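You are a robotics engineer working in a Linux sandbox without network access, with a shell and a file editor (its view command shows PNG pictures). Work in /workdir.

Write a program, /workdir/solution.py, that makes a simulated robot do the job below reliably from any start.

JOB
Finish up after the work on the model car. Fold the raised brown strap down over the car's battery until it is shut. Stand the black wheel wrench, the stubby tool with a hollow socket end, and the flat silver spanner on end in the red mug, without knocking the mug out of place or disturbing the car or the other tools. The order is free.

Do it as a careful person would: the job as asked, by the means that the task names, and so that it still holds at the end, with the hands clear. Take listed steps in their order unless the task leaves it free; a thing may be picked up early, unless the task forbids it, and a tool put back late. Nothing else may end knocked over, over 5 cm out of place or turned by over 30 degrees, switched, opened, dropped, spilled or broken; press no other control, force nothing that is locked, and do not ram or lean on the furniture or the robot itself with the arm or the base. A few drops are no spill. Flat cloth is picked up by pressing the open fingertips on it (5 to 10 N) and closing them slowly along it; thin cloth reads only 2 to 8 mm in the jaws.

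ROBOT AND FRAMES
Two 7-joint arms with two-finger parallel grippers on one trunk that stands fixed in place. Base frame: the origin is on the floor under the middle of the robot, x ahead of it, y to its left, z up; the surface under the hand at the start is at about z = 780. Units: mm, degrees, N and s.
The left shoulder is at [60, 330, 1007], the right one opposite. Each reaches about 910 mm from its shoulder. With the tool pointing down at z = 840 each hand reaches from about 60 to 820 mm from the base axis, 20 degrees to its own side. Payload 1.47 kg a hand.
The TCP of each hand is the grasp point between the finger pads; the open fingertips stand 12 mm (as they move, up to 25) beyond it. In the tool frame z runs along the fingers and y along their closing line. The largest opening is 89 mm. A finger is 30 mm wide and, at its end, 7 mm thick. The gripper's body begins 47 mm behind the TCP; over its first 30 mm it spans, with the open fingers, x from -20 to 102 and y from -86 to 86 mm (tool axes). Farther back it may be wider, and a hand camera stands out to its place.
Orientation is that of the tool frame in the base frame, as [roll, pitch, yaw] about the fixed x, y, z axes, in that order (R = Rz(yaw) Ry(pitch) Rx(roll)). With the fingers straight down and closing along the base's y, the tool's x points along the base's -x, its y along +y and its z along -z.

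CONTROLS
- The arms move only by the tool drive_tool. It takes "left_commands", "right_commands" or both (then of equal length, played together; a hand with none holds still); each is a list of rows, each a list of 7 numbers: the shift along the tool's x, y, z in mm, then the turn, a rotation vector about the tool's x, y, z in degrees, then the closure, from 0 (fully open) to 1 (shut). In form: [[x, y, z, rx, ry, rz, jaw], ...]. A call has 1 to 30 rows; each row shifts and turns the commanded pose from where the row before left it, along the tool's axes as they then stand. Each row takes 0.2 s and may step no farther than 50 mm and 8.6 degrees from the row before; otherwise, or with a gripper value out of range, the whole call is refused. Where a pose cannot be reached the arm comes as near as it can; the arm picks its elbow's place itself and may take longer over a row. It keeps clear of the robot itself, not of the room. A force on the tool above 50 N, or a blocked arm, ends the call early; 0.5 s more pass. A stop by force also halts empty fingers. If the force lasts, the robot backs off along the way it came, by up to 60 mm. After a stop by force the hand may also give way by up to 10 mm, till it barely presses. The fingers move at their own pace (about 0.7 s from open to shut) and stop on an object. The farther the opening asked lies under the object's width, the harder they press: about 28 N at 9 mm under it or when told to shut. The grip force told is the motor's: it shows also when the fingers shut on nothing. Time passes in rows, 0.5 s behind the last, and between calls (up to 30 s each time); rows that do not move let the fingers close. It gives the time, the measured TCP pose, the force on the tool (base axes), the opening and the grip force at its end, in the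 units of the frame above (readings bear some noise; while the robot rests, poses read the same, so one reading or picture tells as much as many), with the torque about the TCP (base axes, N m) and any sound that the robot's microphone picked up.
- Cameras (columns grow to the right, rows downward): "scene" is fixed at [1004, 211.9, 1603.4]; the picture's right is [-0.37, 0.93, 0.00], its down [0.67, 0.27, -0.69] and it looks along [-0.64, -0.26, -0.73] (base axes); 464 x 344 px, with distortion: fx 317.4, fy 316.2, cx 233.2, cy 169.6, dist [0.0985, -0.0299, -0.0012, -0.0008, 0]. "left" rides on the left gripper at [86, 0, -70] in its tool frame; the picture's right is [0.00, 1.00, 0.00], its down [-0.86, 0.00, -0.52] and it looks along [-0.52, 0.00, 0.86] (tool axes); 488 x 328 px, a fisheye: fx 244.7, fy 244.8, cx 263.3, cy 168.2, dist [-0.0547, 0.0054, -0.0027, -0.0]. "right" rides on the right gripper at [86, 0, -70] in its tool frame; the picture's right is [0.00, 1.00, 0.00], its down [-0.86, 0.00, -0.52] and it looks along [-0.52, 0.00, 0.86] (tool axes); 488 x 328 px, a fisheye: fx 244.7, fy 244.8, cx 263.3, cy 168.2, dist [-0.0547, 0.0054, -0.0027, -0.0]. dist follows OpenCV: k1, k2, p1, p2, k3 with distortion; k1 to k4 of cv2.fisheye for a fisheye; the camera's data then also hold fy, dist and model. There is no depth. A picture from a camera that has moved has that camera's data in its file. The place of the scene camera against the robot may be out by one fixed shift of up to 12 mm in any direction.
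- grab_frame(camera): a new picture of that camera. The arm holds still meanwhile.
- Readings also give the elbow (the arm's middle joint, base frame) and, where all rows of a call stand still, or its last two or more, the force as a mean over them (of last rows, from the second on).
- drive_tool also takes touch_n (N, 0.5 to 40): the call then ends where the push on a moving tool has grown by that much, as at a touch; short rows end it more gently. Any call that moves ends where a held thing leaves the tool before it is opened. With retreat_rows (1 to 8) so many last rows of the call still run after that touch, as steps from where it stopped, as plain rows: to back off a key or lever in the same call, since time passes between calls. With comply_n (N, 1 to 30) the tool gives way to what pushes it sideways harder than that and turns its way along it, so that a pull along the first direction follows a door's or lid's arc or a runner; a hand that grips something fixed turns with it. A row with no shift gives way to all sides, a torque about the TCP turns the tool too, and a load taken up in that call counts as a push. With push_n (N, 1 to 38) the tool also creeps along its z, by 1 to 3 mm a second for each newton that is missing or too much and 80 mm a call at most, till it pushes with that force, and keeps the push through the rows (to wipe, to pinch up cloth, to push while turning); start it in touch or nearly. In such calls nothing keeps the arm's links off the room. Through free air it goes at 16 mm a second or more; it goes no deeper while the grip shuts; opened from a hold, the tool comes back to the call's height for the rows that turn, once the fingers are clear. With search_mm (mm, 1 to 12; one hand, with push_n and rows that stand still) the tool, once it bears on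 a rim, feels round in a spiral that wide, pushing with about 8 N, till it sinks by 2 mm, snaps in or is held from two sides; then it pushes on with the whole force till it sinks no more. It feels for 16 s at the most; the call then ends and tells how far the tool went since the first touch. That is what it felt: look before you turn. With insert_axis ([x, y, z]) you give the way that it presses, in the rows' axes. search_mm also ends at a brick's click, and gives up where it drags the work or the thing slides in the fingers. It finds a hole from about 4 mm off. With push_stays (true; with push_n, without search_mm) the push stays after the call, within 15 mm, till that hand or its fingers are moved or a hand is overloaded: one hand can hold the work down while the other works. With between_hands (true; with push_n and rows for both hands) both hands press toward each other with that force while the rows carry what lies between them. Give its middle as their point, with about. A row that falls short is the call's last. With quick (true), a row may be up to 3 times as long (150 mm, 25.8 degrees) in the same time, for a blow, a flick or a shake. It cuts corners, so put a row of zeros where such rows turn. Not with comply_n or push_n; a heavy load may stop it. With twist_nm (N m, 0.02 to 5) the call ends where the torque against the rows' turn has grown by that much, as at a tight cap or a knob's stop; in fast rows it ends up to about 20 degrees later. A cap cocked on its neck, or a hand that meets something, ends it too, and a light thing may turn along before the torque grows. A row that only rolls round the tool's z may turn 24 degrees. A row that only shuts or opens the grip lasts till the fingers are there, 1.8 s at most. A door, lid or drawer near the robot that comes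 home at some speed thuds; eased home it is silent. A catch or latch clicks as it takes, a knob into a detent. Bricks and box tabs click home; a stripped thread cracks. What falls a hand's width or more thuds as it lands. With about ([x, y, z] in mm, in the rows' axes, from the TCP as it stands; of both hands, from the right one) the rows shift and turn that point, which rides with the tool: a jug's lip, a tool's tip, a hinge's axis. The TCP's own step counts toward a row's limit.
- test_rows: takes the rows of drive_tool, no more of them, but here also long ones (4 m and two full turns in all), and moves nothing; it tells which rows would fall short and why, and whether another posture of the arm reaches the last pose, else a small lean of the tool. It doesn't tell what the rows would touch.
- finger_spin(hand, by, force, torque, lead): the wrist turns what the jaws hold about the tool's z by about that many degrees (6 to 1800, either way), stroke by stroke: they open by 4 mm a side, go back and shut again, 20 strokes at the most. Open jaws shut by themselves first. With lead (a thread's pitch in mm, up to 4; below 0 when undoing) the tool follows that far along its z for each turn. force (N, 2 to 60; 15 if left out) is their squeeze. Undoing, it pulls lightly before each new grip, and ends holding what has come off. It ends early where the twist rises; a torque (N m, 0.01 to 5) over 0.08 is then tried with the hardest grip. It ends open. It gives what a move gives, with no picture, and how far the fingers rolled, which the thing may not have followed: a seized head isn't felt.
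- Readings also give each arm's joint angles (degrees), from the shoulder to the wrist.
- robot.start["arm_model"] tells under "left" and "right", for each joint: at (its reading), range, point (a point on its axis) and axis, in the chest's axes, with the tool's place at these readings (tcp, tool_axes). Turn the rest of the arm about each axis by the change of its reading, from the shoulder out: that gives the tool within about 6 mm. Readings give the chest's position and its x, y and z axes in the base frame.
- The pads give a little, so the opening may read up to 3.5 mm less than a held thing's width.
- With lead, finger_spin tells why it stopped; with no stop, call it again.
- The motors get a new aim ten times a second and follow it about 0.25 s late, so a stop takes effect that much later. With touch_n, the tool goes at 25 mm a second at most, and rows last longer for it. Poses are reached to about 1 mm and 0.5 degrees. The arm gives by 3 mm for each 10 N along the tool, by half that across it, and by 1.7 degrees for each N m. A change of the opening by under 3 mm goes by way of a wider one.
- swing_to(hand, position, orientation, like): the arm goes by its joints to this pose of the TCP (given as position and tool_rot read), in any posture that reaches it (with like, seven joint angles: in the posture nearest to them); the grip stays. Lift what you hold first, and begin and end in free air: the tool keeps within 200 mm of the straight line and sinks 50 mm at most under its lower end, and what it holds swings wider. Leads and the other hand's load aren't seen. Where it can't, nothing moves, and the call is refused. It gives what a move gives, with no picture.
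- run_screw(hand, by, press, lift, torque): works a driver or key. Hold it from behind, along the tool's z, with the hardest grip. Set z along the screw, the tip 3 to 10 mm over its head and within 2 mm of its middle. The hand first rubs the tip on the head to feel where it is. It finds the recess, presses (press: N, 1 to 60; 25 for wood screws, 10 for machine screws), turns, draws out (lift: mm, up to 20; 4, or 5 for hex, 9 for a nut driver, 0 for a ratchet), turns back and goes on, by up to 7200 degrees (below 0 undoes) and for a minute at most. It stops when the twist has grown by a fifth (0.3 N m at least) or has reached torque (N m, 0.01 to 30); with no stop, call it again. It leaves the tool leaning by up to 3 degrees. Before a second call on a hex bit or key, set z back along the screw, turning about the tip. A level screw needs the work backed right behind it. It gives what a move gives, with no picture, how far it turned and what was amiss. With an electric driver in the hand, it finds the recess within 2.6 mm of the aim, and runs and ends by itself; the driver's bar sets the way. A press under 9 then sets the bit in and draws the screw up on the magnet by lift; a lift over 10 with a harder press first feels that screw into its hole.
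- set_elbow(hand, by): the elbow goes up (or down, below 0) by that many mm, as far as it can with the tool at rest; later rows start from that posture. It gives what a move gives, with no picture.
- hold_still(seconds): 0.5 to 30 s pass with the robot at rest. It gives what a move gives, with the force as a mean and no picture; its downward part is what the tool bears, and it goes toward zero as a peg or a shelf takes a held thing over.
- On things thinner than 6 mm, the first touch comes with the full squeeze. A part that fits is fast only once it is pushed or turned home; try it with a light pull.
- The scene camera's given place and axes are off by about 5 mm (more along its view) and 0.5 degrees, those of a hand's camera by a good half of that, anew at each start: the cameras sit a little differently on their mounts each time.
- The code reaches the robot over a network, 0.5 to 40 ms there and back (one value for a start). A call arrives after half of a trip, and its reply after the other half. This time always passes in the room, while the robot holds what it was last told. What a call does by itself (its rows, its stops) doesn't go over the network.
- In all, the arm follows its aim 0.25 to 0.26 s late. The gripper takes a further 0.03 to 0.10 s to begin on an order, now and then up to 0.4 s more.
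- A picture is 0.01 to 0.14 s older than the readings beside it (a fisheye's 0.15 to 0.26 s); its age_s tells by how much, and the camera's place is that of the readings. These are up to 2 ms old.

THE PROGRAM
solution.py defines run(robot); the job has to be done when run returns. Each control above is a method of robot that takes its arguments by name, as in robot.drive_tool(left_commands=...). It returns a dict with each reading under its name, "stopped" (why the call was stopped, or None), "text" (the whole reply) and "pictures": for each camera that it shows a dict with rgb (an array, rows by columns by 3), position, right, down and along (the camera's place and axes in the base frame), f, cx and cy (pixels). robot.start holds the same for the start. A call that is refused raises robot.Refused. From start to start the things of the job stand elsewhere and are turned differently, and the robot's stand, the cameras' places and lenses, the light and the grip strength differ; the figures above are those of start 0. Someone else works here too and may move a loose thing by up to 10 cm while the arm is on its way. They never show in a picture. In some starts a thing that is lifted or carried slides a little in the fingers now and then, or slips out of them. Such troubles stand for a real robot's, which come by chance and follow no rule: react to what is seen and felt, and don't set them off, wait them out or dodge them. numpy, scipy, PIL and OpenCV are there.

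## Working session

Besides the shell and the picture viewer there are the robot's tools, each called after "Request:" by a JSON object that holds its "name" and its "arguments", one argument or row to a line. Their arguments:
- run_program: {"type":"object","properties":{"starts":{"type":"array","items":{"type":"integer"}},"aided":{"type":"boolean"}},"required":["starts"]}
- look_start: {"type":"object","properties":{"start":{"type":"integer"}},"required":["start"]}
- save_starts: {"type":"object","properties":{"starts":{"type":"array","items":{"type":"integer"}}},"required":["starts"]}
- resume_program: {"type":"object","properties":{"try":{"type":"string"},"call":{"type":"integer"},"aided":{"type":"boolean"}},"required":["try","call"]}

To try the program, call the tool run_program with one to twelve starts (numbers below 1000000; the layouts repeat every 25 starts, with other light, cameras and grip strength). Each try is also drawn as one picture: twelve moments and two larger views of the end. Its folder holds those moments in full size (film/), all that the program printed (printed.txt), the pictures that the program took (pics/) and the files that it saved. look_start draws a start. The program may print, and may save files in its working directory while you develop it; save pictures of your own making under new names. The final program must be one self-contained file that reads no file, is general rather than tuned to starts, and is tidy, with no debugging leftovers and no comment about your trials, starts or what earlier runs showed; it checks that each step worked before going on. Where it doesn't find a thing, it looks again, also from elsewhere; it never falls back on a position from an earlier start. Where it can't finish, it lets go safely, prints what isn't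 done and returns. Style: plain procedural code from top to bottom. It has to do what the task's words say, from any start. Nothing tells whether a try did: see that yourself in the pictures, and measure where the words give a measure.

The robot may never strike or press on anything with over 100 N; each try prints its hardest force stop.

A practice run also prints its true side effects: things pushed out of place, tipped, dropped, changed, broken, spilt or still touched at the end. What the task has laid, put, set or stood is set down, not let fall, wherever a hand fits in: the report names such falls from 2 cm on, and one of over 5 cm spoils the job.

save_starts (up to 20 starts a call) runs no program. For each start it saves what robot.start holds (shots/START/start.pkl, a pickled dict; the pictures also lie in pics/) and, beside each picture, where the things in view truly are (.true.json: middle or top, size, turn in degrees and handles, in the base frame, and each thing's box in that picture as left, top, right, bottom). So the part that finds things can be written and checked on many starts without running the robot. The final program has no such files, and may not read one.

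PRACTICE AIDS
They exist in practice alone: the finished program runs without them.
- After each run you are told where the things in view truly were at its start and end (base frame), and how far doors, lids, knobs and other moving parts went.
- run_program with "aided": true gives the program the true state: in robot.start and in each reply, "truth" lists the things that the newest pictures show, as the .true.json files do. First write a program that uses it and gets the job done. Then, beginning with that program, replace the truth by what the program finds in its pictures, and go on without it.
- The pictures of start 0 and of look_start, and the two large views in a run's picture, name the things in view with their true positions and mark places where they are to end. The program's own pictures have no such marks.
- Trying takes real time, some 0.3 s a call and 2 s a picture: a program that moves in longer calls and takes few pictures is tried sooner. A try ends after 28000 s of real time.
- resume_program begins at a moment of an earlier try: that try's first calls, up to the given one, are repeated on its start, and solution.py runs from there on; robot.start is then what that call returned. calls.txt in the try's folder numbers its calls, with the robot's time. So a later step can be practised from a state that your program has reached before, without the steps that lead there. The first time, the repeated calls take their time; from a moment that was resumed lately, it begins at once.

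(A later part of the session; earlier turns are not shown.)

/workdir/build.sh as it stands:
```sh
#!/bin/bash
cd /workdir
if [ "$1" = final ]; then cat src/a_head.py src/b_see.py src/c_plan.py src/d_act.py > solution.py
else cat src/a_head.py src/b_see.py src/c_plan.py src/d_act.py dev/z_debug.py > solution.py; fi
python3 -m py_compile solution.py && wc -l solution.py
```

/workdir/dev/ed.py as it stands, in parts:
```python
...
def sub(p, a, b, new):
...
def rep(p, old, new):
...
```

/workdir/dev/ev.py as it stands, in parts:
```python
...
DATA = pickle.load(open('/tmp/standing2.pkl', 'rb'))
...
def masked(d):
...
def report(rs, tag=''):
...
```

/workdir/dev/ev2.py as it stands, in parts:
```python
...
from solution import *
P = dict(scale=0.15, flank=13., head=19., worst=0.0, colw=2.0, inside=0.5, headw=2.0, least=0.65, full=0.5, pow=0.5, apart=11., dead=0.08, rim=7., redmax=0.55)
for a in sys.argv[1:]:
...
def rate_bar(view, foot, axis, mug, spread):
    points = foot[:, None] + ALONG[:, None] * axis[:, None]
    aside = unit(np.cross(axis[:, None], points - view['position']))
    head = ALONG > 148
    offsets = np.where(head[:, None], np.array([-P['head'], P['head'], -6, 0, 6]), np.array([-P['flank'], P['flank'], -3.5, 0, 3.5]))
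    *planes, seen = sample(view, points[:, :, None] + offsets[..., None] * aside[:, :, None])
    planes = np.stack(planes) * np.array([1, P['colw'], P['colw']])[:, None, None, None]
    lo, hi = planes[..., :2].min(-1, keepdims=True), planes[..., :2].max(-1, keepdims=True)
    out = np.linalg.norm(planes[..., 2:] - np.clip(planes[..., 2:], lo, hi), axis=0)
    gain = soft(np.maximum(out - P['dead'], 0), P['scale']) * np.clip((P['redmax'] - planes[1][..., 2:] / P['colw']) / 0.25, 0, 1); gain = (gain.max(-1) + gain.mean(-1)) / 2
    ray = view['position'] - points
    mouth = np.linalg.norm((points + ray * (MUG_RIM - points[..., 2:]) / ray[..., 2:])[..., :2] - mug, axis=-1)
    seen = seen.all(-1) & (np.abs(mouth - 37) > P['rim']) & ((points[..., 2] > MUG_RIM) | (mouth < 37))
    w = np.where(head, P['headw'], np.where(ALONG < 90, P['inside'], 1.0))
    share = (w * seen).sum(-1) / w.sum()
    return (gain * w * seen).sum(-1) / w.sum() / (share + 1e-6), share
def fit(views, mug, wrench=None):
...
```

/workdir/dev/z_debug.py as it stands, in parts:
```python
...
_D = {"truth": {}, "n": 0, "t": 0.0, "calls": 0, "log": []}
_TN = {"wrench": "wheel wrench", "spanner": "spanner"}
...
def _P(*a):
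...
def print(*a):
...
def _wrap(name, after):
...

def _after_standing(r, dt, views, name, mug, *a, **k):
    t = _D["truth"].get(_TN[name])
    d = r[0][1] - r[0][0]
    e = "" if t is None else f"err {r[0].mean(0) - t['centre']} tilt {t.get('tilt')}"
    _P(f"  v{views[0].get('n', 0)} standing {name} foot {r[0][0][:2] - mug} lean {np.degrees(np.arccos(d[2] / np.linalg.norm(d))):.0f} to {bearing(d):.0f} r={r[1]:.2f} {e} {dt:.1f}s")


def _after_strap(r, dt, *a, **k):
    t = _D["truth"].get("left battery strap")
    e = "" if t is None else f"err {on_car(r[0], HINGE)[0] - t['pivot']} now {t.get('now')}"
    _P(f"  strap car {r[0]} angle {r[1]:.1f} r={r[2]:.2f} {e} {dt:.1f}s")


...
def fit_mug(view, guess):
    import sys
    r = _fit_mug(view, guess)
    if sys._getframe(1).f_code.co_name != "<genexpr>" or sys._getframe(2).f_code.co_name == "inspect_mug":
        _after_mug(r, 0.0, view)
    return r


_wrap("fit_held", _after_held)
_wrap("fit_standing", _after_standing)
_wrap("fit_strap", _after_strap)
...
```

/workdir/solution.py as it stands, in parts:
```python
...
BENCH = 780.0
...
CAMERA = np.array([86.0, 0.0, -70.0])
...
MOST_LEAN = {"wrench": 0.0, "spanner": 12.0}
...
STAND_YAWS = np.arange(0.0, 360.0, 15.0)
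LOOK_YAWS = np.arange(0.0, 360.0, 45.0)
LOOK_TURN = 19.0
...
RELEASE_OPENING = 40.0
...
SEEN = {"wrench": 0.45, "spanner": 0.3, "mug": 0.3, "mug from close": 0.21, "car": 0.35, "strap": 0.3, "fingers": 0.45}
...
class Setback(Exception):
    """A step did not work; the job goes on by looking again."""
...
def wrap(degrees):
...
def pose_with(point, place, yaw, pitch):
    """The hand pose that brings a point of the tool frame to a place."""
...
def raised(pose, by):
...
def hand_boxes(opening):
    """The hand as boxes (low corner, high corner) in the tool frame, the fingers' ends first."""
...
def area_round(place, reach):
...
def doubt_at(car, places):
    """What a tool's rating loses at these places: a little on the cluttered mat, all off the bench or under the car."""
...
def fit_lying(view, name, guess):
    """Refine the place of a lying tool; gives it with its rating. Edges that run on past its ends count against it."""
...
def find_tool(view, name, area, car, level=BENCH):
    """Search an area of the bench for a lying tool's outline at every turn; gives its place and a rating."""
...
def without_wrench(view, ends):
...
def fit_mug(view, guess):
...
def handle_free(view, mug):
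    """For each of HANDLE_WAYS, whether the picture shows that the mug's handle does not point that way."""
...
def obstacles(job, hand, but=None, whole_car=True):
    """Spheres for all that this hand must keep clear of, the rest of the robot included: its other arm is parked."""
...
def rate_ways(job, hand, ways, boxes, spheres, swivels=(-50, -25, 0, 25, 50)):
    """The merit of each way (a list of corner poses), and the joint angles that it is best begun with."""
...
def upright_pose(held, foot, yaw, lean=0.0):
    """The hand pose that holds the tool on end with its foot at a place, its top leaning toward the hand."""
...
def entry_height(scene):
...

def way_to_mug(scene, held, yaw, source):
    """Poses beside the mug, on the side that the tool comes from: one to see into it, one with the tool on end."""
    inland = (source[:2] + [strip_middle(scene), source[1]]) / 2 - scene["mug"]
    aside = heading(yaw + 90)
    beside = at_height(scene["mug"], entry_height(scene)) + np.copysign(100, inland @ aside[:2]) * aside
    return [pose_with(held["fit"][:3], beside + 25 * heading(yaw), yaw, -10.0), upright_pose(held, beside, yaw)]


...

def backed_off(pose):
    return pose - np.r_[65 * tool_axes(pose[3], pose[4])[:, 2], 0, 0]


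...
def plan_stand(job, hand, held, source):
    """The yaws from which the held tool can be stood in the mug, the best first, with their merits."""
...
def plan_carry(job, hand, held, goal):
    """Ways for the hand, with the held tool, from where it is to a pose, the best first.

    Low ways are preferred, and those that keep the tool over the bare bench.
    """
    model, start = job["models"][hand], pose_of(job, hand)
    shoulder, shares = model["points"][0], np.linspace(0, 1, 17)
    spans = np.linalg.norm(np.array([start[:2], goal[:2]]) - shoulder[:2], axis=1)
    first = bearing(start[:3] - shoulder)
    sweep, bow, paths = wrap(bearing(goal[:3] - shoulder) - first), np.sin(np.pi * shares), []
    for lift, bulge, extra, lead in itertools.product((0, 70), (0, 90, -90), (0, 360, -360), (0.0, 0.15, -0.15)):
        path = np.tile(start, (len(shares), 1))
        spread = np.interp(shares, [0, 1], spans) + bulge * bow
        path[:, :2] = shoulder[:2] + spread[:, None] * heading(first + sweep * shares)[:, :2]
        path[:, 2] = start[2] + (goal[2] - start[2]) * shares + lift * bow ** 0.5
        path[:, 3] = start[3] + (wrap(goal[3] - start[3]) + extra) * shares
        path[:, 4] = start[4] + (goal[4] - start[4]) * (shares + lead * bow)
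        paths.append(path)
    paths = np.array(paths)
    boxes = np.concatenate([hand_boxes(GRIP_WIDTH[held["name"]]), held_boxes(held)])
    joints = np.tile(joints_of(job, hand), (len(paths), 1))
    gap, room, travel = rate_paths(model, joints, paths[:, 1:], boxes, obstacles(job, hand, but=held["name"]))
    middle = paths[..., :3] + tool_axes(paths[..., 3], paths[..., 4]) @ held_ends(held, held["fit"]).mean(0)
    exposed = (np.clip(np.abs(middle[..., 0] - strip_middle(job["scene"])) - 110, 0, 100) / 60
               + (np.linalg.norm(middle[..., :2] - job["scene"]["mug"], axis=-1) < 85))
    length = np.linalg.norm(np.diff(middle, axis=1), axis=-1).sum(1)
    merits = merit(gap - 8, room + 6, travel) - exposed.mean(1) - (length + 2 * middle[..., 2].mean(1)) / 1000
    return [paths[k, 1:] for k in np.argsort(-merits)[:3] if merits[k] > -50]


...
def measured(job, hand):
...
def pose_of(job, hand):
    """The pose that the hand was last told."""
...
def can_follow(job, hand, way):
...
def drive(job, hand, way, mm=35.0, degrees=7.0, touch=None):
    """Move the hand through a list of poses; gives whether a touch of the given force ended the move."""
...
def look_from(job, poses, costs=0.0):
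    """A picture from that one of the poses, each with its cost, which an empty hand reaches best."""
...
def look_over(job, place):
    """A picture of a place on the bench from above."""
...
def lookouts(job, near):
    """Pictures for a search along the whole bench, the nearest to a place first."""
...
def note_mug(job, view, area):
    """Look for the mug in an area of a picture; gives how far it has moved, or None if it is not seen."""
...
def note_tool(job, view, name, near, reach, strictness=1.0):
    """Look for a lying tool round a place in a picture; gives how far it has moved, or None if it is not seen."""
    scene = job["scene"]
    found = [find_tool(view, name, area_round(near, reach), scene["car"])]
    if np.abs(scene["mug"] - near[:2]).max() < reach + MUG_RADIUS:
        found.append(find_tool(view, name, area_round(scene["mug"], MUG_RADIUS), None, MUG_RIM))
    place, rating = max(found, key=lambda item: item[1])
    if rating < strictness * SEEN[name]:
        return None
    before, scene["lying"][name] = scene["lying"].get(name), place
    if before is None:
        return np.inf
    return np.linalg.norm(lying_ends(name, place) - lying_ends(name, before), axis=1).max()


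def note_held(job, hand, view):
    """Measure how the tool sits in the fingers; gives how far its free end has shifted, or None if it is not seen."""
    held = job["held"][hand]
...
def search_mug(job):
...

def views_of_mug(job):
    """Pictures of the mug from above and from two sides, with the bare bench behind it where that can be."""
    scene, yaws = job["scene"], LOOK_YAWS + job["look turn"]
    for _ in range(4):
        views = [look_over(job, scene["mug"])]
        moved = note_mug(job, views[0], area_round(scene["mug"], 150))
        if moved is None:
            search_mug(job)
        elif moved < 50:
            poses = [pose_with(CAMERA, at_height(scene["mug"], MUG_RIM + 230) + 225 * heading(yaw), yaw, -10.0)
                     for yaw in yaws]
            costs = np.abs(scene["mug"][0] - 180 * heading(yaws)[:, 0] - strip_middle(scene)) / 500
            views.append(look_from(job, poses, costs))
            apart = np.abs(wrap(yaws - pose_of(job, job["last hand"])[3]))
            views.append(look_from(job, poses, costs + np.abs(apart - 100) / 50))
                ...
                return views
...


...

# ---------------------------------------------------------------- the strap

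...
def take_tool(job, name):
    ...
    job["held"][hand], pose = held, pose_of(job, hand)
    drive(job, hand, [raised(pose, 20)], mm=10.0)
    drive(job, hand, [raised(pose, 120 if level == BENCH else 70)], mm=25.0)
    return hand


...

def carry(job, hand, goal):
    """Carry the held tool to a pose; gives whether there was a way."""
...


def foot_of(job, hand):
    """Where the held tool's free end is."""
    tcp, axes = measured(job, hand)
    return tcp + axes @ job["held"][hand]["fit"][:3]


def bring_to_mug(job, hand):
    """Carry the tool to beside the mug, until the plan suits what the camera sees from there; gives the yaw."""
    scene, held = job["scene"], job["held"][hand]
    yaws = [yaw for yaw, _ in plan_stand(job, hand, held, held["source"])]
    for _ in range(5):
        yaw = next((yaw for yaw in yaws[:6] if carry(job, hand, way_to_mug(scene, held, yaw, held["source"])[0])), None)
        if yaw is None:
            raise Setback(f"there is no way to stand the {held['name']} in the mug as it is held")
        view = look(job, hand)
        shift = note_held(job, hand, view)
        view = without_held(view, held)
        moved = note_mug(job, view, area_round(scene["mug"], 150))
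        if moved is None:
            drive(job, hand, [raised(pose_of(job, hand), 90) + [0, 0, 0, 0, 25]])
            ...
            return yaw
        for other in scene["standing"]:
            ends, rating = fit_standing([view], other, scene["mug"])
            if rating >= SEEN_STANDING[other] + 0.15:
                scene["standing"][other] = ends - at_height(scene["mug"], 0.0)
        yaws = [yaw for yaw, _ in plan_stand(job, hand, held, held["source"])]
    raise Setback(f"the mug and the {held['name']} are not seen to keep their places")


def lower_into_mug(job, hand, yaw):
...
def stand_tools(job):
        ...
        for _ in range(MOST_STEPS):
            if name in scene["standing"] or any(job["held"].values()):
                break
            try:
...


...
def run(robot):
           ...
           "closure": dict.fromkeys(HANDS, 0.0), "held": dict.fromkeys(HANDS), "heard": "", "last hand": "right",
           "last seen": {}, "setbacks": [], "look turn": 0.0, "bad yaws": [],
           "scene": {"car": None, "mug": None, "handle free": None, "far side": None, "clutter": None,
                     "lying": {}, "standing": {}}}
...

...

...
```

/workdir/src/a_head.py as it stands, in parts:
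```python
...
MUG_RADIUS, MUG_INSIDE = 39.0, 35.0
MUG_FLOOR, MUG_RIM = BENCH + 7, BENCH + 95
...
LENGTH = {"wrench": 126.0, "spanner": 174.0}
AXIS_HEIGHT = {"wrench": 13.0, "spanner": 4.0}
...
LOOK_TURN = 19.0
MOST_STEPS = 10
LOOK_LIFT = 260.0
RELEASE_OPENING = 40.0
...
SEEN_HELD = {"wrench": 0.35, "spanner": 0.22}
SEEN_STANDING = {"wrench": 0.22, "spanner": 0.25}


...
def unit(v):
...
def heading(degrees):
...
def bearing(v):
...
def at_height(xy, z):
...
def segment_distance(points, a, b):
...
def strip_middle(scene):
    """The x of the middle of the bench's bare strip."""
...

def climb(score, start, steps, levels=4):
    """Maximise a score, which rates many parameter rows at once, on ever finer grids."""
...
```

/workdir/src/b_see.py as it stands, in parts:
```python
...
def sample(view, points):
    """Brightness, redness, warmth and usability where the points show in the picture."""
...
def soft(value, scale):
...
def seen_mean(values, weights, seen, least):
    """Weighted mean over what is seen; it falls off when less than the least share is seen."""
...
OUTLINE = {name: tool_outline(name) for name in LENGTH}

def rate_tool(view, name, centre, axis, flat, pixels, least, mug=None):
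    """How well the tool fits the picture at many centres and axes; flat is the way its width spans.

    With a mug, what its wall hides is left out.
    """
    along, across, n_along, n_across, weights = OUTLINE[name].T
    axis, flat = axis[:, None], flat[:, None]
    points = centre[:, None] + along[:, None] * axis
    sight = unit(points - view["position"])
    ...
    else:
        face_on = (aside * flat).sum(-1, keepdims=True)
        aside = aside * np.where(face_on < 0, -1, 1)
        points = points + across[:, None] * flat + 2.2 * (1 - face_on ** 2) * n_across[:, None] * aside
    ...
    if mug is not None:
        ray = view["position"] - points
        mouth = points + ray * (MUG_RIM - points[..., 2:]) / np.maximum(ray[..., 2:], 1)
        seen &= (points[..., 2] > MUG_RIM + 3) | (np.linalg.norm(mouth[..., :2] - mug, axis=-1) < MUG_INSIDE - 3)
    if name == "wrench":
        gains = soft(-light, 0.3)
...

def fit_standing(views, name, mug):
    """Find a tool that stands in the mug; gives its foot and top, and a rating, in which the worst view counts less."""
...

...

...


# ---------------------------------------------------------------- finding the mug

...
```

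View /tmp/m.png

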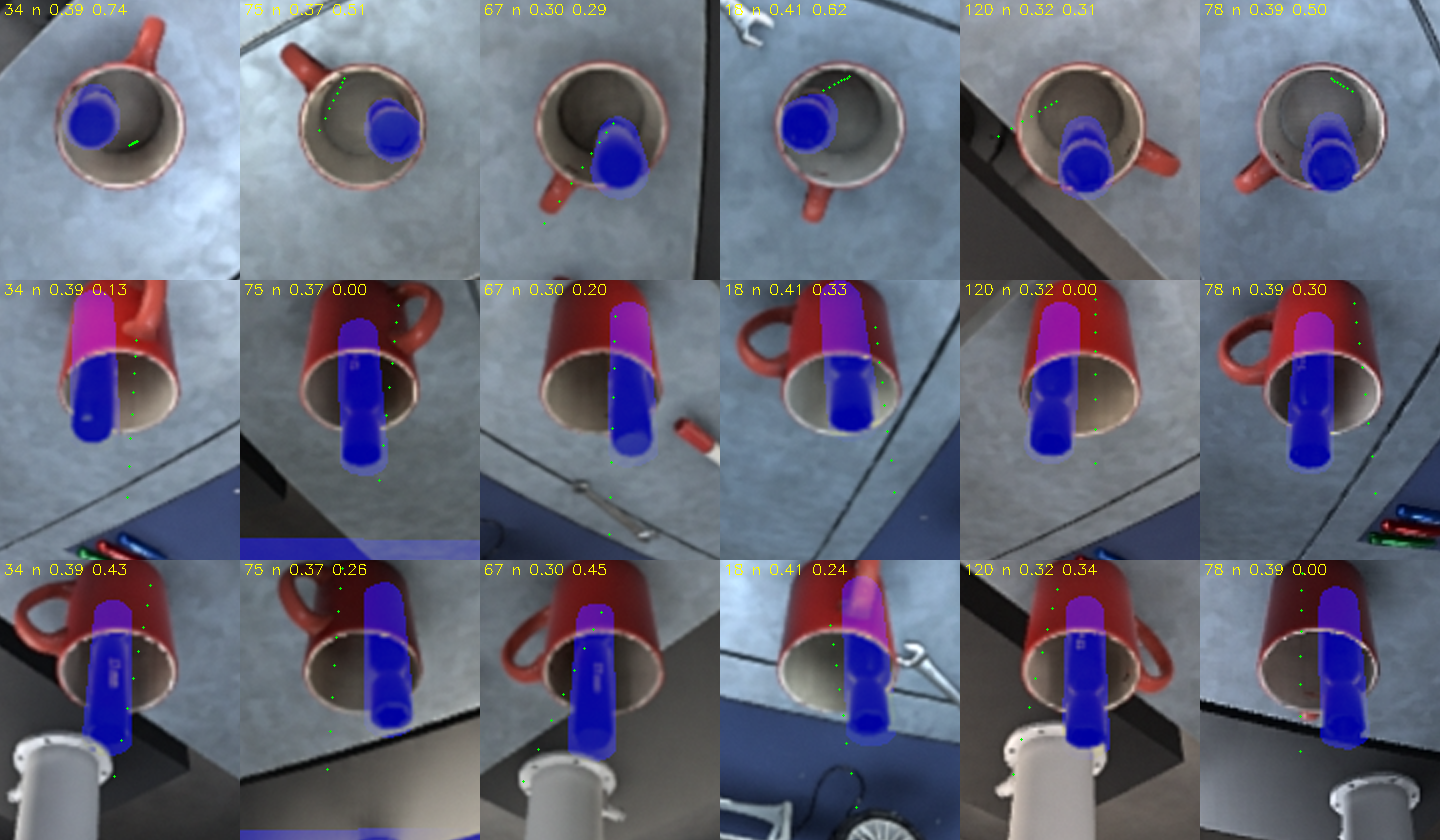

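```bash
cd /workdir/dev; python3 - <<'E'
s=open('ev2.py').read()
s=s.replace("    aside = unit(np.cross(axis[:, None], points - view['position']))\n","    aside = np.cross(axis[:, None], unit(points - view['position']))\n    side_on = np.linalg.norm(aside, axis=-1).mean(1); aside = unit(aside)\n")
s=s.replace("(share + 1e-6), share","(share + 1e-6), np.minimum(share, P['full']) * np.minimum(side_on / P['fore'], 1)")
s=s.replace("headw=2.0","headw=1.0, fore=0.5").replace("inside=0.5","inside=0.7").replace("pow=0.5","pow=0.3").replace("flank=13., head=19.","flank=11., head=17.")
open('ev2.py','w').write(s)
E
export OMP_NUM_THREADS=1 OPENBLAS_NUM_THREADS=1; timeout 500 python3 ev2.py least=0.5;  timeout 500 python3 ev2.py least=0.4 fore=0.7; timeout 500 python3 ev2.py least=0.5 inside=1 rim=6 apart=9;  timeout 500 python3 ev2.py least=0.45 flank=10 head=15 headw=1.3
```

```text
['least=0.5'] 113
 pos low [0.43 0.45 0.46 0.47 0.48 0.49 0.51 0.51 0.51 0.51 0.52 0.52 0.52 0.52 0.53 0.53] median 0.59
 neg top [0.4  0.39 0.38 0.38 0.38 0.37 0.37 0.36 0.35 0.34 0.33 0.33] median 0.24
  low: [(16, '2_start10'), (106, '9_start202'), (9, '1_start6'), (110, '9_start202'), (17, '2_start10'), (116, '9_start205'), (173, '9_start223'), (27, '2_start16')]
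  top: [(145, '9_start212'), (93, '7_start215'), (45, '3_start23'), (120, '9_start212'), (152, '9_start212'), (172, '9_start223')]
['least=0.4', 'fore=0.7'] 130
 pos low [0.44 0.44 0.45 0.48 0.49 0.5  0.5  0.51 0.51 0.52 0.52 0.52 0.52 0.52 0.52 0.53] median 0.59
 neg top [0.42 0.42 0.4  0.39 0.39 0.39 0.38 0.38 0.38 0.37 0.37 0.37] median 0.25
  low: [(9, '1_start6'), (106, '9_start202'), (16, '2_start10'), (110, '9_start202'), (17, '2_start10'), (116, '9_start205'), (27, '2_start16'), (47, '3_start23')]
  top: [(159, '9_start212'), (172, '9_start223'), (145, '9_start212'), (45, '3_start23'), (30, '2_start9'), (93, '7_start215')]
['least=0.5', 'inside=1', 'rim=6', 'apart=9'] 122
 pos low [0.39 0.45 0.45 0.47 0.47 0.47 0.48 0.48 0.49 0.5  0.51 0.51 0.51 0.52 0.52 0.52] median 0.57
 neg top [0.39 0.38 0.37 0.37 0.37 0.36 0.36 0.35 0.33 0.33 0.33 0.33] median 0.25
  low: [(16, '2_start10'), (110, '9_start202'), (106, '9_start202'), (9, '1_start6'), (98, '8_start210'), (116, '9_start205'), (47, '3_start23'), (46, '3_start23')]
  top: [(152, '9_start212'), (120, '9_start212'), (45, '3_start23'), (159, '9_start212'), (145, '9_start212'), (93, '7_start215')]
['least=0.45', 'flank=10', 'head=15', 'headw=1.3'] 117
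 pos low [0.42 0.44 0.45 0.48 0.49 0.49 0.5  0.5  0.5  0.5  0.51 0.51 0.51 0.51 0.51 0.53] median 0.58
 neg top [0.44 0.42 0.4  0.39 0.39 0.38 0.38 0.38 0.37 0.37 0.37 0.36] median 0.25
  low: [(16, '2_start10'), (17, '2_start10'), (9, '1_start6'), (173, '9_start223'), (98, '8_start210'), (116, '9_start205'), (35, '3_start18'), (42, '3_start21')]
  top: [(30, '2_start9'), (172, '9_start223'), (136, '9_start212'), (159, '9_start212'), (80, '7_start209'), (93, '7_start215')]
```

```bash
cd /workdir/dev; cat > ev3.py <<'E'
from ev2 import *
P['least'] = 0.5
def job3(ks):
    vs = sum((masked(DATA[k]) for k in ks), [])
    return fit(vs, DATA[ks[0]]['mug'], DATA[ks[0]]['wrench'])[1]
if __name__ == '__main__':
    for n in (2, 3):
        groups = [list(range(k, k + n)) for k in range(len(DATA) - n + 1) if len({(DATA[j]['run'], DATA[j]['pos']) for j in range(k, k + n)}) == 1 and DATA[k]['rw'] > .22]
        with mp.Pool(2) as p: rs = np.array(p.map(job3, groups))
        pos = np.array([DATA[g[0]]['pos'] for g in groups])
        print(n, 'pos', np.sort(rs[pos]), 'neg', -np.sort(-rs[~pos])[:10], (~pos).sum())
E
export OMP_NUM_THREADS=1 OPENBLAS_NUM_THREADS=1; timeout 570 python3 ev3.py
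```

```text
2 pos [0.44 0.47 0.49 0.5  0.5  0.51 0.51 0.51 0.52 0.52 0.52 0.53 0.53 0.53 0.54 0.54 0.55 0.55 0.55 0.55 0.56 0.57 0.58 0.58] neg [0.28 0.25 0.25 0.25 0.24 0.24 0.23 0.23 0.22 0.21] 39
3 pos [0.46 0.49 0.5  0.5  0.5  0.51 0.51 0.51 0.52 0.54 0.55 0.57 0.57] neg [0.24 0.2  0.19 0.18 0.18 0.17 0.16 0.16 0.15 0.15] 38
```

```bash
cd /workdir/dev && cp -r ../src src_v2 && python3 - <<'E'
from ed import *
rep(A, '''MOST_STEPS = 10
''', '''MOST_STEPS, MOST_SEARCHES = 10, 3
''')
rep(A, '''SEEN_STANDING = {"wrench": 0.22, "spanner": 0.25}
''', '''# For a standing tool: the least rating, and what is added to that, divided by the number of pictures.
SEEN_STANDING = {"wrench": (0.16, 0.21), "spanner": (0.26, 0.66)}
''')
rep(A, '''def climb(score''', '''def exposure(scene, points):
    """How badly a tool that slips out at these points would land: 0 on the bare strip, more by its edge or the car."""
    off = points[..., 0] - strip_middle(scene)
    return np.clip(-off - 70, 0, 150) / 50 + np.clip(off - 120, 0, 140) / 70


def climb(score''')

rep(B, '''def rate_tool(view, name, centre, axis, flat, pixels, least, mug=None):
    """How well the tool fits the picture at many centres and axes; flat is the way its width spans.

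    With a mug, what its wall hides is left out.
    """
    along, across, n_along, n_across, weights = OUTLINE[name].T
    axis, flat = axis[:, None], flat[:, None]
''', '''def off_mouth(view, points, mug):
    """How far from the mug's axis the lines of sight to the points pass the height of its rim."""
    ray = view["position"] - points
    passing = points + ray * (MUG_RIM - points[..., 2:]) / np.maximum(ray[..., 2:], 1)
    return np.linalg.norm(passing[..., :2] - mug, axis=-1)


def rate_tool(view, name, centre, axis, flat, pixels, least, mug=None):
    """How well the tool fits the picture at many centres and axes; flat is the way the spanner's width spans.

    With a mug, what its wall hides is left out.
    """
    along, across, n_along, n_across, weights = OUTLINE[name].T
    axis = axis[:, None]
''')
rep(B, '''        face_on = (aside * flat).sum(-1, keepdims=True)
''', '''        flat = flat[:, None]
        face_on = (aside * flat).sum(-1, keepdims=True)
''')
rep(B, '''        ray = view["position"] - points
        mouth = points + ray * (MUG_RIM - points[..., 2:]) / np.maximum(ray[..., 2:], 1)
        seen &= (points[..., 2] > MUG_RIM + 3) | (np.linalg.norm(mouth[..., :2] - mug, axis=-1) < MUG_INSIDE - 3)
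''', '''        seen &= (points[..., 2] > MUG_RIM + 3) | (off_mouth(view, points, mug) < MUG_INSIDE - 3)
''')
sub(B, 'def fit_standing(', '# ---------------------------------------------------------------- finding the mug', '''def rate_bar(view, foot, axis, mug):
    """How far spanners that stand in the mug differ from what shows on both their sides, and how much of each shows."""
    along = np.arange(22.0, LENGTH["spanner"] - 2, 5.0)
    points = foot[:, None] + along[:, None] * axis[:, None]
    aside = np.cross(axis[:, None], unit(points - view["position"]))
    offsets = np.where(along[:, None] > 148, [-17, 17, -6, 0, 6], [-11, 11, -3.5, 0, 3.5])
    light, red, warm, seen = sample(view, points[:, :, None] + offsets[..., None] * unit(aside)[:, :, None])
    sides, bar = np.split(np.stack([light, 2 * red, 2 * warm]), [2], -1)
    differs = np.linalg.norm(bar - np.clip(bar, sides.min(-1, keepdims=True), sides.max(-1, keepdims=True)), axis=0)
    gains = soft(np.maximum(differs - 0.08, 0), 0.15) * np.clip((0.55 - red[..., 2:]) / 0.25, 0, 1)
    past_rim = off_mouth(view, points, mug) - (MUG_RADIUS - 2)
    seen = seen.all(-1) & ((past_rim < -7) | ((past_rim > 7) & (points[..., 2] > MUG_RIM)))
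    weights = np.where(along < 90, 0.7, 1.0)
    shown = np.minimum(2 * seen @ weights / weights.sum(), 1)
    side_on = np.minimum(2 * np.linalg.norm(aside, axis=-1).mean(1), 1)
    return seen_mean((gains.max(-1) + gains.mean(-1)) / 2, weights, seen, 1e-6), shown * side_on


def rate_standing(views, name, foot, axis, mug, pixels):
    """How well a tool, at many feet and axes in the mug, fits all the pictures; one of them may show little of it."""
    if name == "wrench":
        rates = np.array([[rate_tool(view, name, foot + axis * LENGTH[name] / 2, end * axis, None, pixels, 0.55, mug)
                           for view in views] for end in (1, -1)])
        return (rates.sum(1) - 0.6 * rates.min(1)).max(0) / (len(views) - 0.6)
    rates, shown = np.array([rate_bar(view, foot, axis, mug) for view in views]).transpose(1, 0, 2)
    return ((shown * rates ** 0.3).sum(0) / np.maximum(shown.sum(0), len(views) / 2)) ** (1 / 0.3)


def find_standing(views, name, mug, others):
    """The foot and top of a tool that stands in the mug beside the others (all from the mug's axis), or None."""
    room, centre = MUG_INSIDE - AXIS_HEIGHT[name] + 2, at_height(mug, 0.0)

    def line(rows):
        foot = at_height(rows[:, :2], MUG_FLOOR + 2)
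        return foot, unit(at_height(rows[:, 2:4], MUG_RIM) - foot)

    def rate(rows, pixels):
        foot, axis = line(rows)
        overlap = np.maximum(np.linalg.norm(rows.reshape(-1, 2, 2), axis=2) - room, 0).sum(1)
        for ends in others:
            shaft = foot[:, None] + np.linspace(0, 130, 14)[:, None] * axis[:, None]
            overlap += np.maximum(11 - segment_distance(shaft, *ends).min(1), 0)
        return rate_standing(views, name, centre + foot, axis, mug, pixels) - 0.03 * overlap
    ring = heading(np.arange(0, 360, 10.0))[:, :2] * (room - 3)
    spots = np.vstack([[[0, 0]], 0.45 * ring[::6], 0.9 * ring[::3]])
    rows = np.array([[*foot, *mouth] for foot in spots for mouth in np.vstack([ring, spots[:7]])])
    rough, _ = max((climb(lambda r: rate(r, 2.5), rows[k], [4.0, 4.0, 2.0, 2.0], 1)
                    for k in np.argsort(-rate(rows, 3.5))[:2]), key=lambda item: item[1])
    best, rating = climb(lambda r: rate(r, 1.3), rough, [2.0, 2.0, 1.0, 1.0], 1)
    if rating < SEEN_STANDING[name][0] + SEEN_STANDING[name][1] / len(views):
        return None
    foot, axis = line(best[None])
    return np.vstack([foot, foot + axis * (LENGTH[name] - 2)])


''')
E
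grep -n "finding the mug" -B3 -A3 ../src/b_see.py; cat ed.py
```

```text
358-    return np.vstack([foot, foot + axis * (LENGTH[name] - 2)])
359-
360-
361:# ---------------------------------------------------------------- finding the mug
362-
363-def rate_mug(view, places, pixels):
364-    """How well the mug at many places fits the picture: its pale rim and the edges of its red wall."""
import os; os.chdir('/workdir')
def sub(p, a, b, new):
    s=open(p).read(); i=s.index(a); j=s.index(b,i) if b else len(s)
    open(p,'w').write(s[:i]+new+s[j:])
def rep(p, old, new):
    s=open(p).read(); assert s.count(old)==1,(p,old,s.count(old)); open(p,'w').write(s.replace(old,new))
A,B,C,D=('src/'+n+'.py' for n in('a_head','b_see','c_plan','d_act'))
```

```bash
cd /workdir/dev && python3 - <<'E'
from ed import *
sub(C, 'def way_to_mug(', 'def backed_off(', '''def beside_mug(scene, yaw, source):
    """Where a tool waits beside the mug, and its exposure there: over the bare bench, else toward where it is from."""
    places = at_height(scene["mug"], entry_height(scene)) + 100 * heading(yaw + np.array([90, -90]))
    exposed = exposure(scene, places - 30 * heading(yaw))
    side = np.argmin(exposed + np.linalg.norm(places[:, :2] - source[:2], axis=1) / 500)
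    return places[side], exposed[side]


def way_to_mug(scene, held, yaw, source):
    """Poses beside the mug: one to see into it, one with the tool on end."""
    beside, _ = beside_mug(scene, yaw, source)
    return [pose_with(held["fit"][:3], beside + 25 * heading(yaw), yaw, -10.0), upright_pose(held, beside, yaw)]


def stand_merits(job, hand, held, source):
    """For each of STAND_YAWS, how well the arm can look into the mug and stand the tool in it."""
    scene, ways = job["scene"], []
    for yaw in STAND_YAWS:
        above = upright_pose(held, at_height(scene["mug"], entry_height(scene)), yaw)
        down = upright_pose(held, at_height(scene["mug"], MUG_FLOOR + 10), yaw, MOST_LEAN[held["name"]])
        ways.append(way_to_mug(scene, held, yaw, source) + [above, down, backed_off(down)])
    spheres = obstacles(job, hand, but=held["name"])
    spheres = spheres[np.linalg.norm(spheres[:, :2] - scene["mug"], axis=1) > MUG_RADIUS + 5]
    exposed = np.array([beside_mug(scene, yaw, source)[1] for yaw in STAND_YAWS])
    return rate_ways(job, hand, ways, hand_boxes(RELEASE_OPENING), spheres, (0,))[0] - 0.5 * exposed


''')
rep(C, '''    exposed = (np.clip(np.abs(middle[..., 0] - strip_middle(job["scene"])) - 110, 0, 100) / 60
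               + (np.linalg.norm(middle[..., :2] - job["scene"]["mug"], axis=-1) < 85))
''', '''    over_mug = np.linalg.norm(middle[..., :2] - job["scene"]["mug"], axis=-1) < 85
    exposed = 2 * exposure(job["scene"], middle) + over_mug
''')

rep(D, '''    place, rating = max(found, key=lambda item: item[1])
    if rating < strictness * SEEN[name]:
        return None
    before, scene["lying"][name] = scene["lying"].get(name), place
    if before is None:
''', '''    place, rating = max(found, key=lambda item: item[1])
    before = scene["lying"].get(name)
    if before is not None:
        stayed, its_rating = fit_lying(view, name, before)
        if its_rating - doubt_at(scene["car"], stayed) > 0.85 * rating:
            place = stayed
    if rating < strictness * SEEN[name]:
        return None
    scene["lying"][name] = place
    if before is None:
''')
sub(D, 'def views_of_mug(', '# ---------------------------------------------------------------- the strap', '''def views_of_mug(job, earlier):
    """Pictures of the mug from above and from two sides, and then the earlier ones if it has not moved since."""
    scene, yaws = job["scene"], LOOK_YAWS + job["look turn"]
    for _ in range(4):
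        views = [look_over(job, scene["mug"])]
        moved = note_mug(job, views[0], area_round(scene["mug"], 150))
        if moved is None:
            search_mug(job)
        elif moved < 50:
            poses = [pose_with(CAMERA, at_height(scene["mug"], MUG_RIM + 230) + 225 * heading(yaw), yaw, -10.0)
                     for yaw in yaws]
            costs = np.abs(scene["mug"][0] - 180 * heading(yaws)[:, 0] - strip_middle(scene)) / 500
            views.append(look_from(job, poses, costs))
            apart = np.abs(wrap(yaws - pose_of(job, job["last hand"])[3]))
            views.append(look_from(job, poses, costs + np.abs(apart - 100) / 50))
            if all(np.linalg.norm(fit_mug(view, scene["mug"])[0] - scene["mug"]) < 9 for view in views[1:]):
                return views + (earlier if moved < 6 else [])
        earlier = []
    raise Setback("the mug does not stay in one place")


def note_mug_contents(job, views):
    """Note which tools stand in the mug or lie across it."""
    scene = job["scene"]
    for view in views:
        scene["handle free"] |= handle_free(view, scene["mug"])
    scene["standing"] = {}
    for name in LENGTH:
        if name in scene["lying"] and scene["lying"][name][3] == BENCH:
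            continue
        scene["lying"].pop(name, None)
        across, _ = find_tool(views[0], name, area_round(scene["mug"], MUG_RADIUS), None, MUG_RIM)
        if np.mean([fit_lying(view, name, across)[1] for view in views]) > SEEN[name]:
            scene["lying"][name] = across
            continue
        ends = find_standing(views, name, scene["mug"], scene["standing"].values())
        if ends is not None:
            scene["standing"][name] = ends
            if name == "wrench":
                views = [without_wrench(view, ends + at_height(scene["mug"], 0.0)) for view in views]


def locate(job, name):
    """Look for a tool where it was last, then in the mug, then along the whole bench."""
    scene, near, views = job["scene"], job["last seen"].get(name), []
    left_in_mug = near is not None and np.linalg.norm(near[:2] - scene["mug"]) < MUG_RADIUS
    if near is not None and not left_in_mug:
        if note_tool(job, look_over(job, near), name, near, 220) is not None:
            return
    for _ in range(3 if left_in_mug else int(near is not None)):
        views = views_of_mug(job, views)
        note_mug_contents(job, views)
        if name in scene["standing"] or name in scene["lying"]:
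            return
        job["look turn"] += LOOK_TURN
    for place, view in lookouts(job, near):
        if note_tool(job, view, name, place, 220) is not None:
            return
    job["last seen"][name] = scene["mug"]
    job["vain searches"][name] += 1
    raise Setback(f"the {name} was not found")


''')
rep(D, '''    drive(job, hand, [raised(pose, 20)], mm=10.0)
    drive(job, hand, [raised(pose, 120 if level == BENCH else 70)], mm=25.0)
''', '''    drive(job, hand, [raised(pose, 60)], mm=11.0)
''')
sub(D, 'def carry(', 'def bring_to_mug(', '''def foot_of(job, hand):
    """Where the held tool's free end is."""
    tcp, axes = measured(job, hand)
    return tcp + axes @ job["held"][hand]["fit"][:3]


def carry(job, hand, goal):
    """Carry the held tool to a pose, lifting it higher first if need be; gives whether there was a way."""
    for way in plan_carry(job, hand, job["held"][hand], goal):
        if can_follow(job, hand, way):
            drive(job, hand, way, mm=30.0, degrees=8.0)
            return True
    if foot_of(job, hand)[2] > BENCH + 100:
        return False
    drive(job, hand, [raised(pose_of(job, hand), 60)], mm=25.0)
    return carry(job, hand, goal)


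''')
rep(D, '''        for other in scene["standing"]:
            ends, rating = fit_standing([view], other, scene["mug"])
            if rating >= SEEN_STANDING[other] + 0.15:
                scene["standing"][other] = ends - at_height(scene["mug"], 0.0)
        yaws = [yaw for yaw, _ in plan_stand(job, hand, held, held["source"])]
''', '''        for other in scene["standing"]:
            ends = find_standing([view], other, scene["mug"], [])
            if ends is not None:
                scene["standing"][other] = ends
        yaws = [yaw for yaw, _ in plan_stand(job, hand, held, held["source"])]
        if moved is not None and moved < 10 and shift is not None and yaw in yaws[:4]:
            return yaw
''')
rep(D, '''            if name in scene["standing"] or any(job["held"].values()):
''', '''            if name in scene["standing"] or job["vain searches"][name] == MOST_SEARCHES or any(job["held"].values()):
''')
rep(D, '''"last seen": {}, "setbacks": [], "look turn": 0.0, "bad yaws": [],
''', '''"last seen": {}, "vain searches": dict.fromkeys(LENGTH, 0),
           "setbacks": [], "look turn": 0.0, "bad yaws": [],
''')
E
cd /workdir; ./build.sh final; awk 'length>120 {print FNR": "length}' solution.py; grep -n "fit_standing\|inspect_mug\|SEEN_STANDING" solution.py; sed -n '/^def bring_to_mug/,/^def lower_into/p' solution.py
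```

```text
1724 solution.py
68:SEEN_STANDING = {"wrench": (0.16, 0.21), "spanner": (0.26, 0.66)}
531:    if rating < SEEN_STANDING[name][0] + SEEN_STANDING[name][1] / len(views):
def bring_to_mug(job, hand):
    """Carry the tool to beside the mug, until the plan suits what the camera sees from there; gives the yaw."""
    scene, held = job["scene"], job["held"][hand]
    yaws = [yaw for yaw, _ in plan_stand(job, hand, held, held["source"])]
    for _ in range(5):
        yaw = next((yaw for yaw in yaws[:6] if carry(job, hand, way_to_mug(scene, held, yaw, held["source"])[0])), None)
        if yaw is None:
            raise Setback(f"there is no way to stand the {held['name']} in the mug as it is held")
        view = look(job, hand)
        shift = note_held(job, hand, view)
        view = without_held(view, held)
        moved = note_mug(job, view, area_round(scene["mug"], 150))
        if moved is None:
            drive(job, hand, [raised(pose_of(job, hand), 90) + [0, 0, 0, 0, 25]])
            view = without_held(look(job, hand), held)
            if note_mug(job, view, area_round(scene["mug"], 250)) is None:
                raise Setback("the mug is no longer where it was")
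        elif shift is None:
            job["bad yaws"].append(yaw)
        elif moved < 10 and shift < 10:
            return yaw
        for other in scene["standing"]:
            ends = find_standing([view], other, scene["mug"], [])
            if ends is not None:
                scene["standing"][other] = ends
        yaws = [yaw for yaw, _ in plan_stand(job, hand, held, held["source"])]
        if moved is not None and moved < 10 and shift is not None and yaw in yaws[:4]:
            return yaw
    raise Setback(f"the mug and the {held['name']} are not seen to keep their places")


def lower_into_mug(job, hand, yaw):
```

```bash
cd /workdir/dev && python3 - <<'E'
from ed import *
rep(D, '''        if moved is not None and moved < 10 and shift is not None and yaw in yaws[:4]:
            return yaw
''', '')
rep(D, '''        elif moved < 10 and shift < 10:
''', '''        elif moved < 10 and (shift < 10 or yaw in dict(plan_stand(job, hand, held, held["source"])[:4])):
''')
s=open('dev/z_debug.py').read()
a=s.index('def _after_standing'); b=s.index('def _after_strap')
s=s[:a]+'''def _after_standing(r, dt, views, name, mug, *a, **k):
    t = _D["truth"].get(_TN[name])
    if r is None:
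        return _P(f"  v{views[0].get('n', 0)} x{len(views)} standing {name} none r={_D['climb']:.2f} {dt:.1f}s")
    d = r[1] - r[0]
    e = "" if t is None else f"err {r.mean(0) + np.r_[mug, 0] - t['centre']} tilt {t.get('tilt')}"
    _P(f"  v{views[0].get('n', 0)} x{len(views)} standing {name} foot {r[0][:2]} lean {np.degrees(np.arccos(d[2] / np.linalg.norm(d))):.0f} to {bearing(d):.0f} r={_D['climb']:.2f} {e} {dt:.1f}s")


'''+s[b:]
s=s.replace('_wrap("fit_standing", _after_standing)','_wrap("find_standing", _after_standing)\n_wrap("climb", lambda r, dt, *a, **k: _D.update(climb=r[1]))').replace('"inspect_mug"','"views_of_mug"')
open('dev/z_debug.py','w').write(s)
E
cd /workdir; ./build.sh final; cd dev; cat > ev4.py <<'E'
from ev import *
last = {}
_c = S.climb
def climb(*a):
    r = _c(*a); last['r'] = r[1]; return r
S.climb = climb
def job4(k):
    d = DATA[k]; views, mug = d['views'], d['mug']; out = {}; standing = []
    for name in S.LENGTH:
        t = time.process_time()
        across, _ = S.find_tool(views[0], name, S.area_round(mug, 39), None, S.MUG_RIM)
        ra = np.mean([S.fit_lying(v, name, across)[1] for v in views])
        t1 = time.process_time()
        e = S.find_standing(views, name, mug, standing)
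        out[name] = (ra, last['r'], e, t1 - t, time.process_time() - t1)
        if e is not None and name == 'wrench':
            standing.append(e); views = [S.without_wrench(v, e + np.r_[mug, 0]) for v in views]
    return out
if __name__ == '__main__':
    with mp.Pool(2) as p: out = p.map(job4, range(len(DATA)))
    pickle.dump(out, open('/tmp/ev4.pkl', 'wb'))
    report([o['spanner'][1] for o in out])
    print('wrench', np.sort([o['wrench'][1] for o in out])[:12])
    print('wrench top moved', np.sort([np.linalg.norm(o['wrench'][2][1] + np.r_[d['mug'], 0] - d['wrench'][1]) for o, d in zip(out, DATA) if o['wrench'][2] is not None])[-8:])
    for n in S.LENGTH: print(n, 'across top', np.sort([o[n][0] for o in out])[-6:], 'times', np.mean([o[n][3:] for o in out], 0))
E
export OMP_NUM_THREADS=1 OPENBLAS_NUM_THREADS=1; timeout 575 python3 ev4.py
```

```text
1722 solution.py
 pos low [0.43 0.45 0.46 0.47 0.48 0.49 0.5  0.51 0.51 0.52 0.52 0.52 0.53 0.53 0.53 0.53] median 0.59
 neg top [0.39 0.39 0.38 0.37 0.37 0.37 0.36 0.36 0.36 0.36 0.34 0.34] median 0.24
  low: [(16, '2_start10'), (106, '9_start202'), (9, '1_start6'), (110, '9_start202'), (17, '2_start10'), (116, '9_start205'), (27, '2_start16'), (98, '8_start210')]
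  top: [(145, '9_start212'), (172, '9_start223'), (120, '9_start212'), (18, '2_start11'), (152, '9_start212'), (93, '7_start215')]
wrench [0.11 0.12 0.28 0.29 0.3  0.3  0.3  0.31 0.32 0.32 0.34 0.35]
wrench top moved [2.85 2.88 3.59 3.67 4.05 4.43 4.65 5.09]
wrench across top [0.13 0.13 0.14 0.14 0.14 0.15] times [0.57 2.23]
spanner across top [0.17 0.17 0.17 0.18 0.2  0.2 ] times [1.18 0.8 ]
```

```bash
cd /workdir && cp solution.py dev/final_v2.py && ./build.sh
```

```text
1874 solution.py
```

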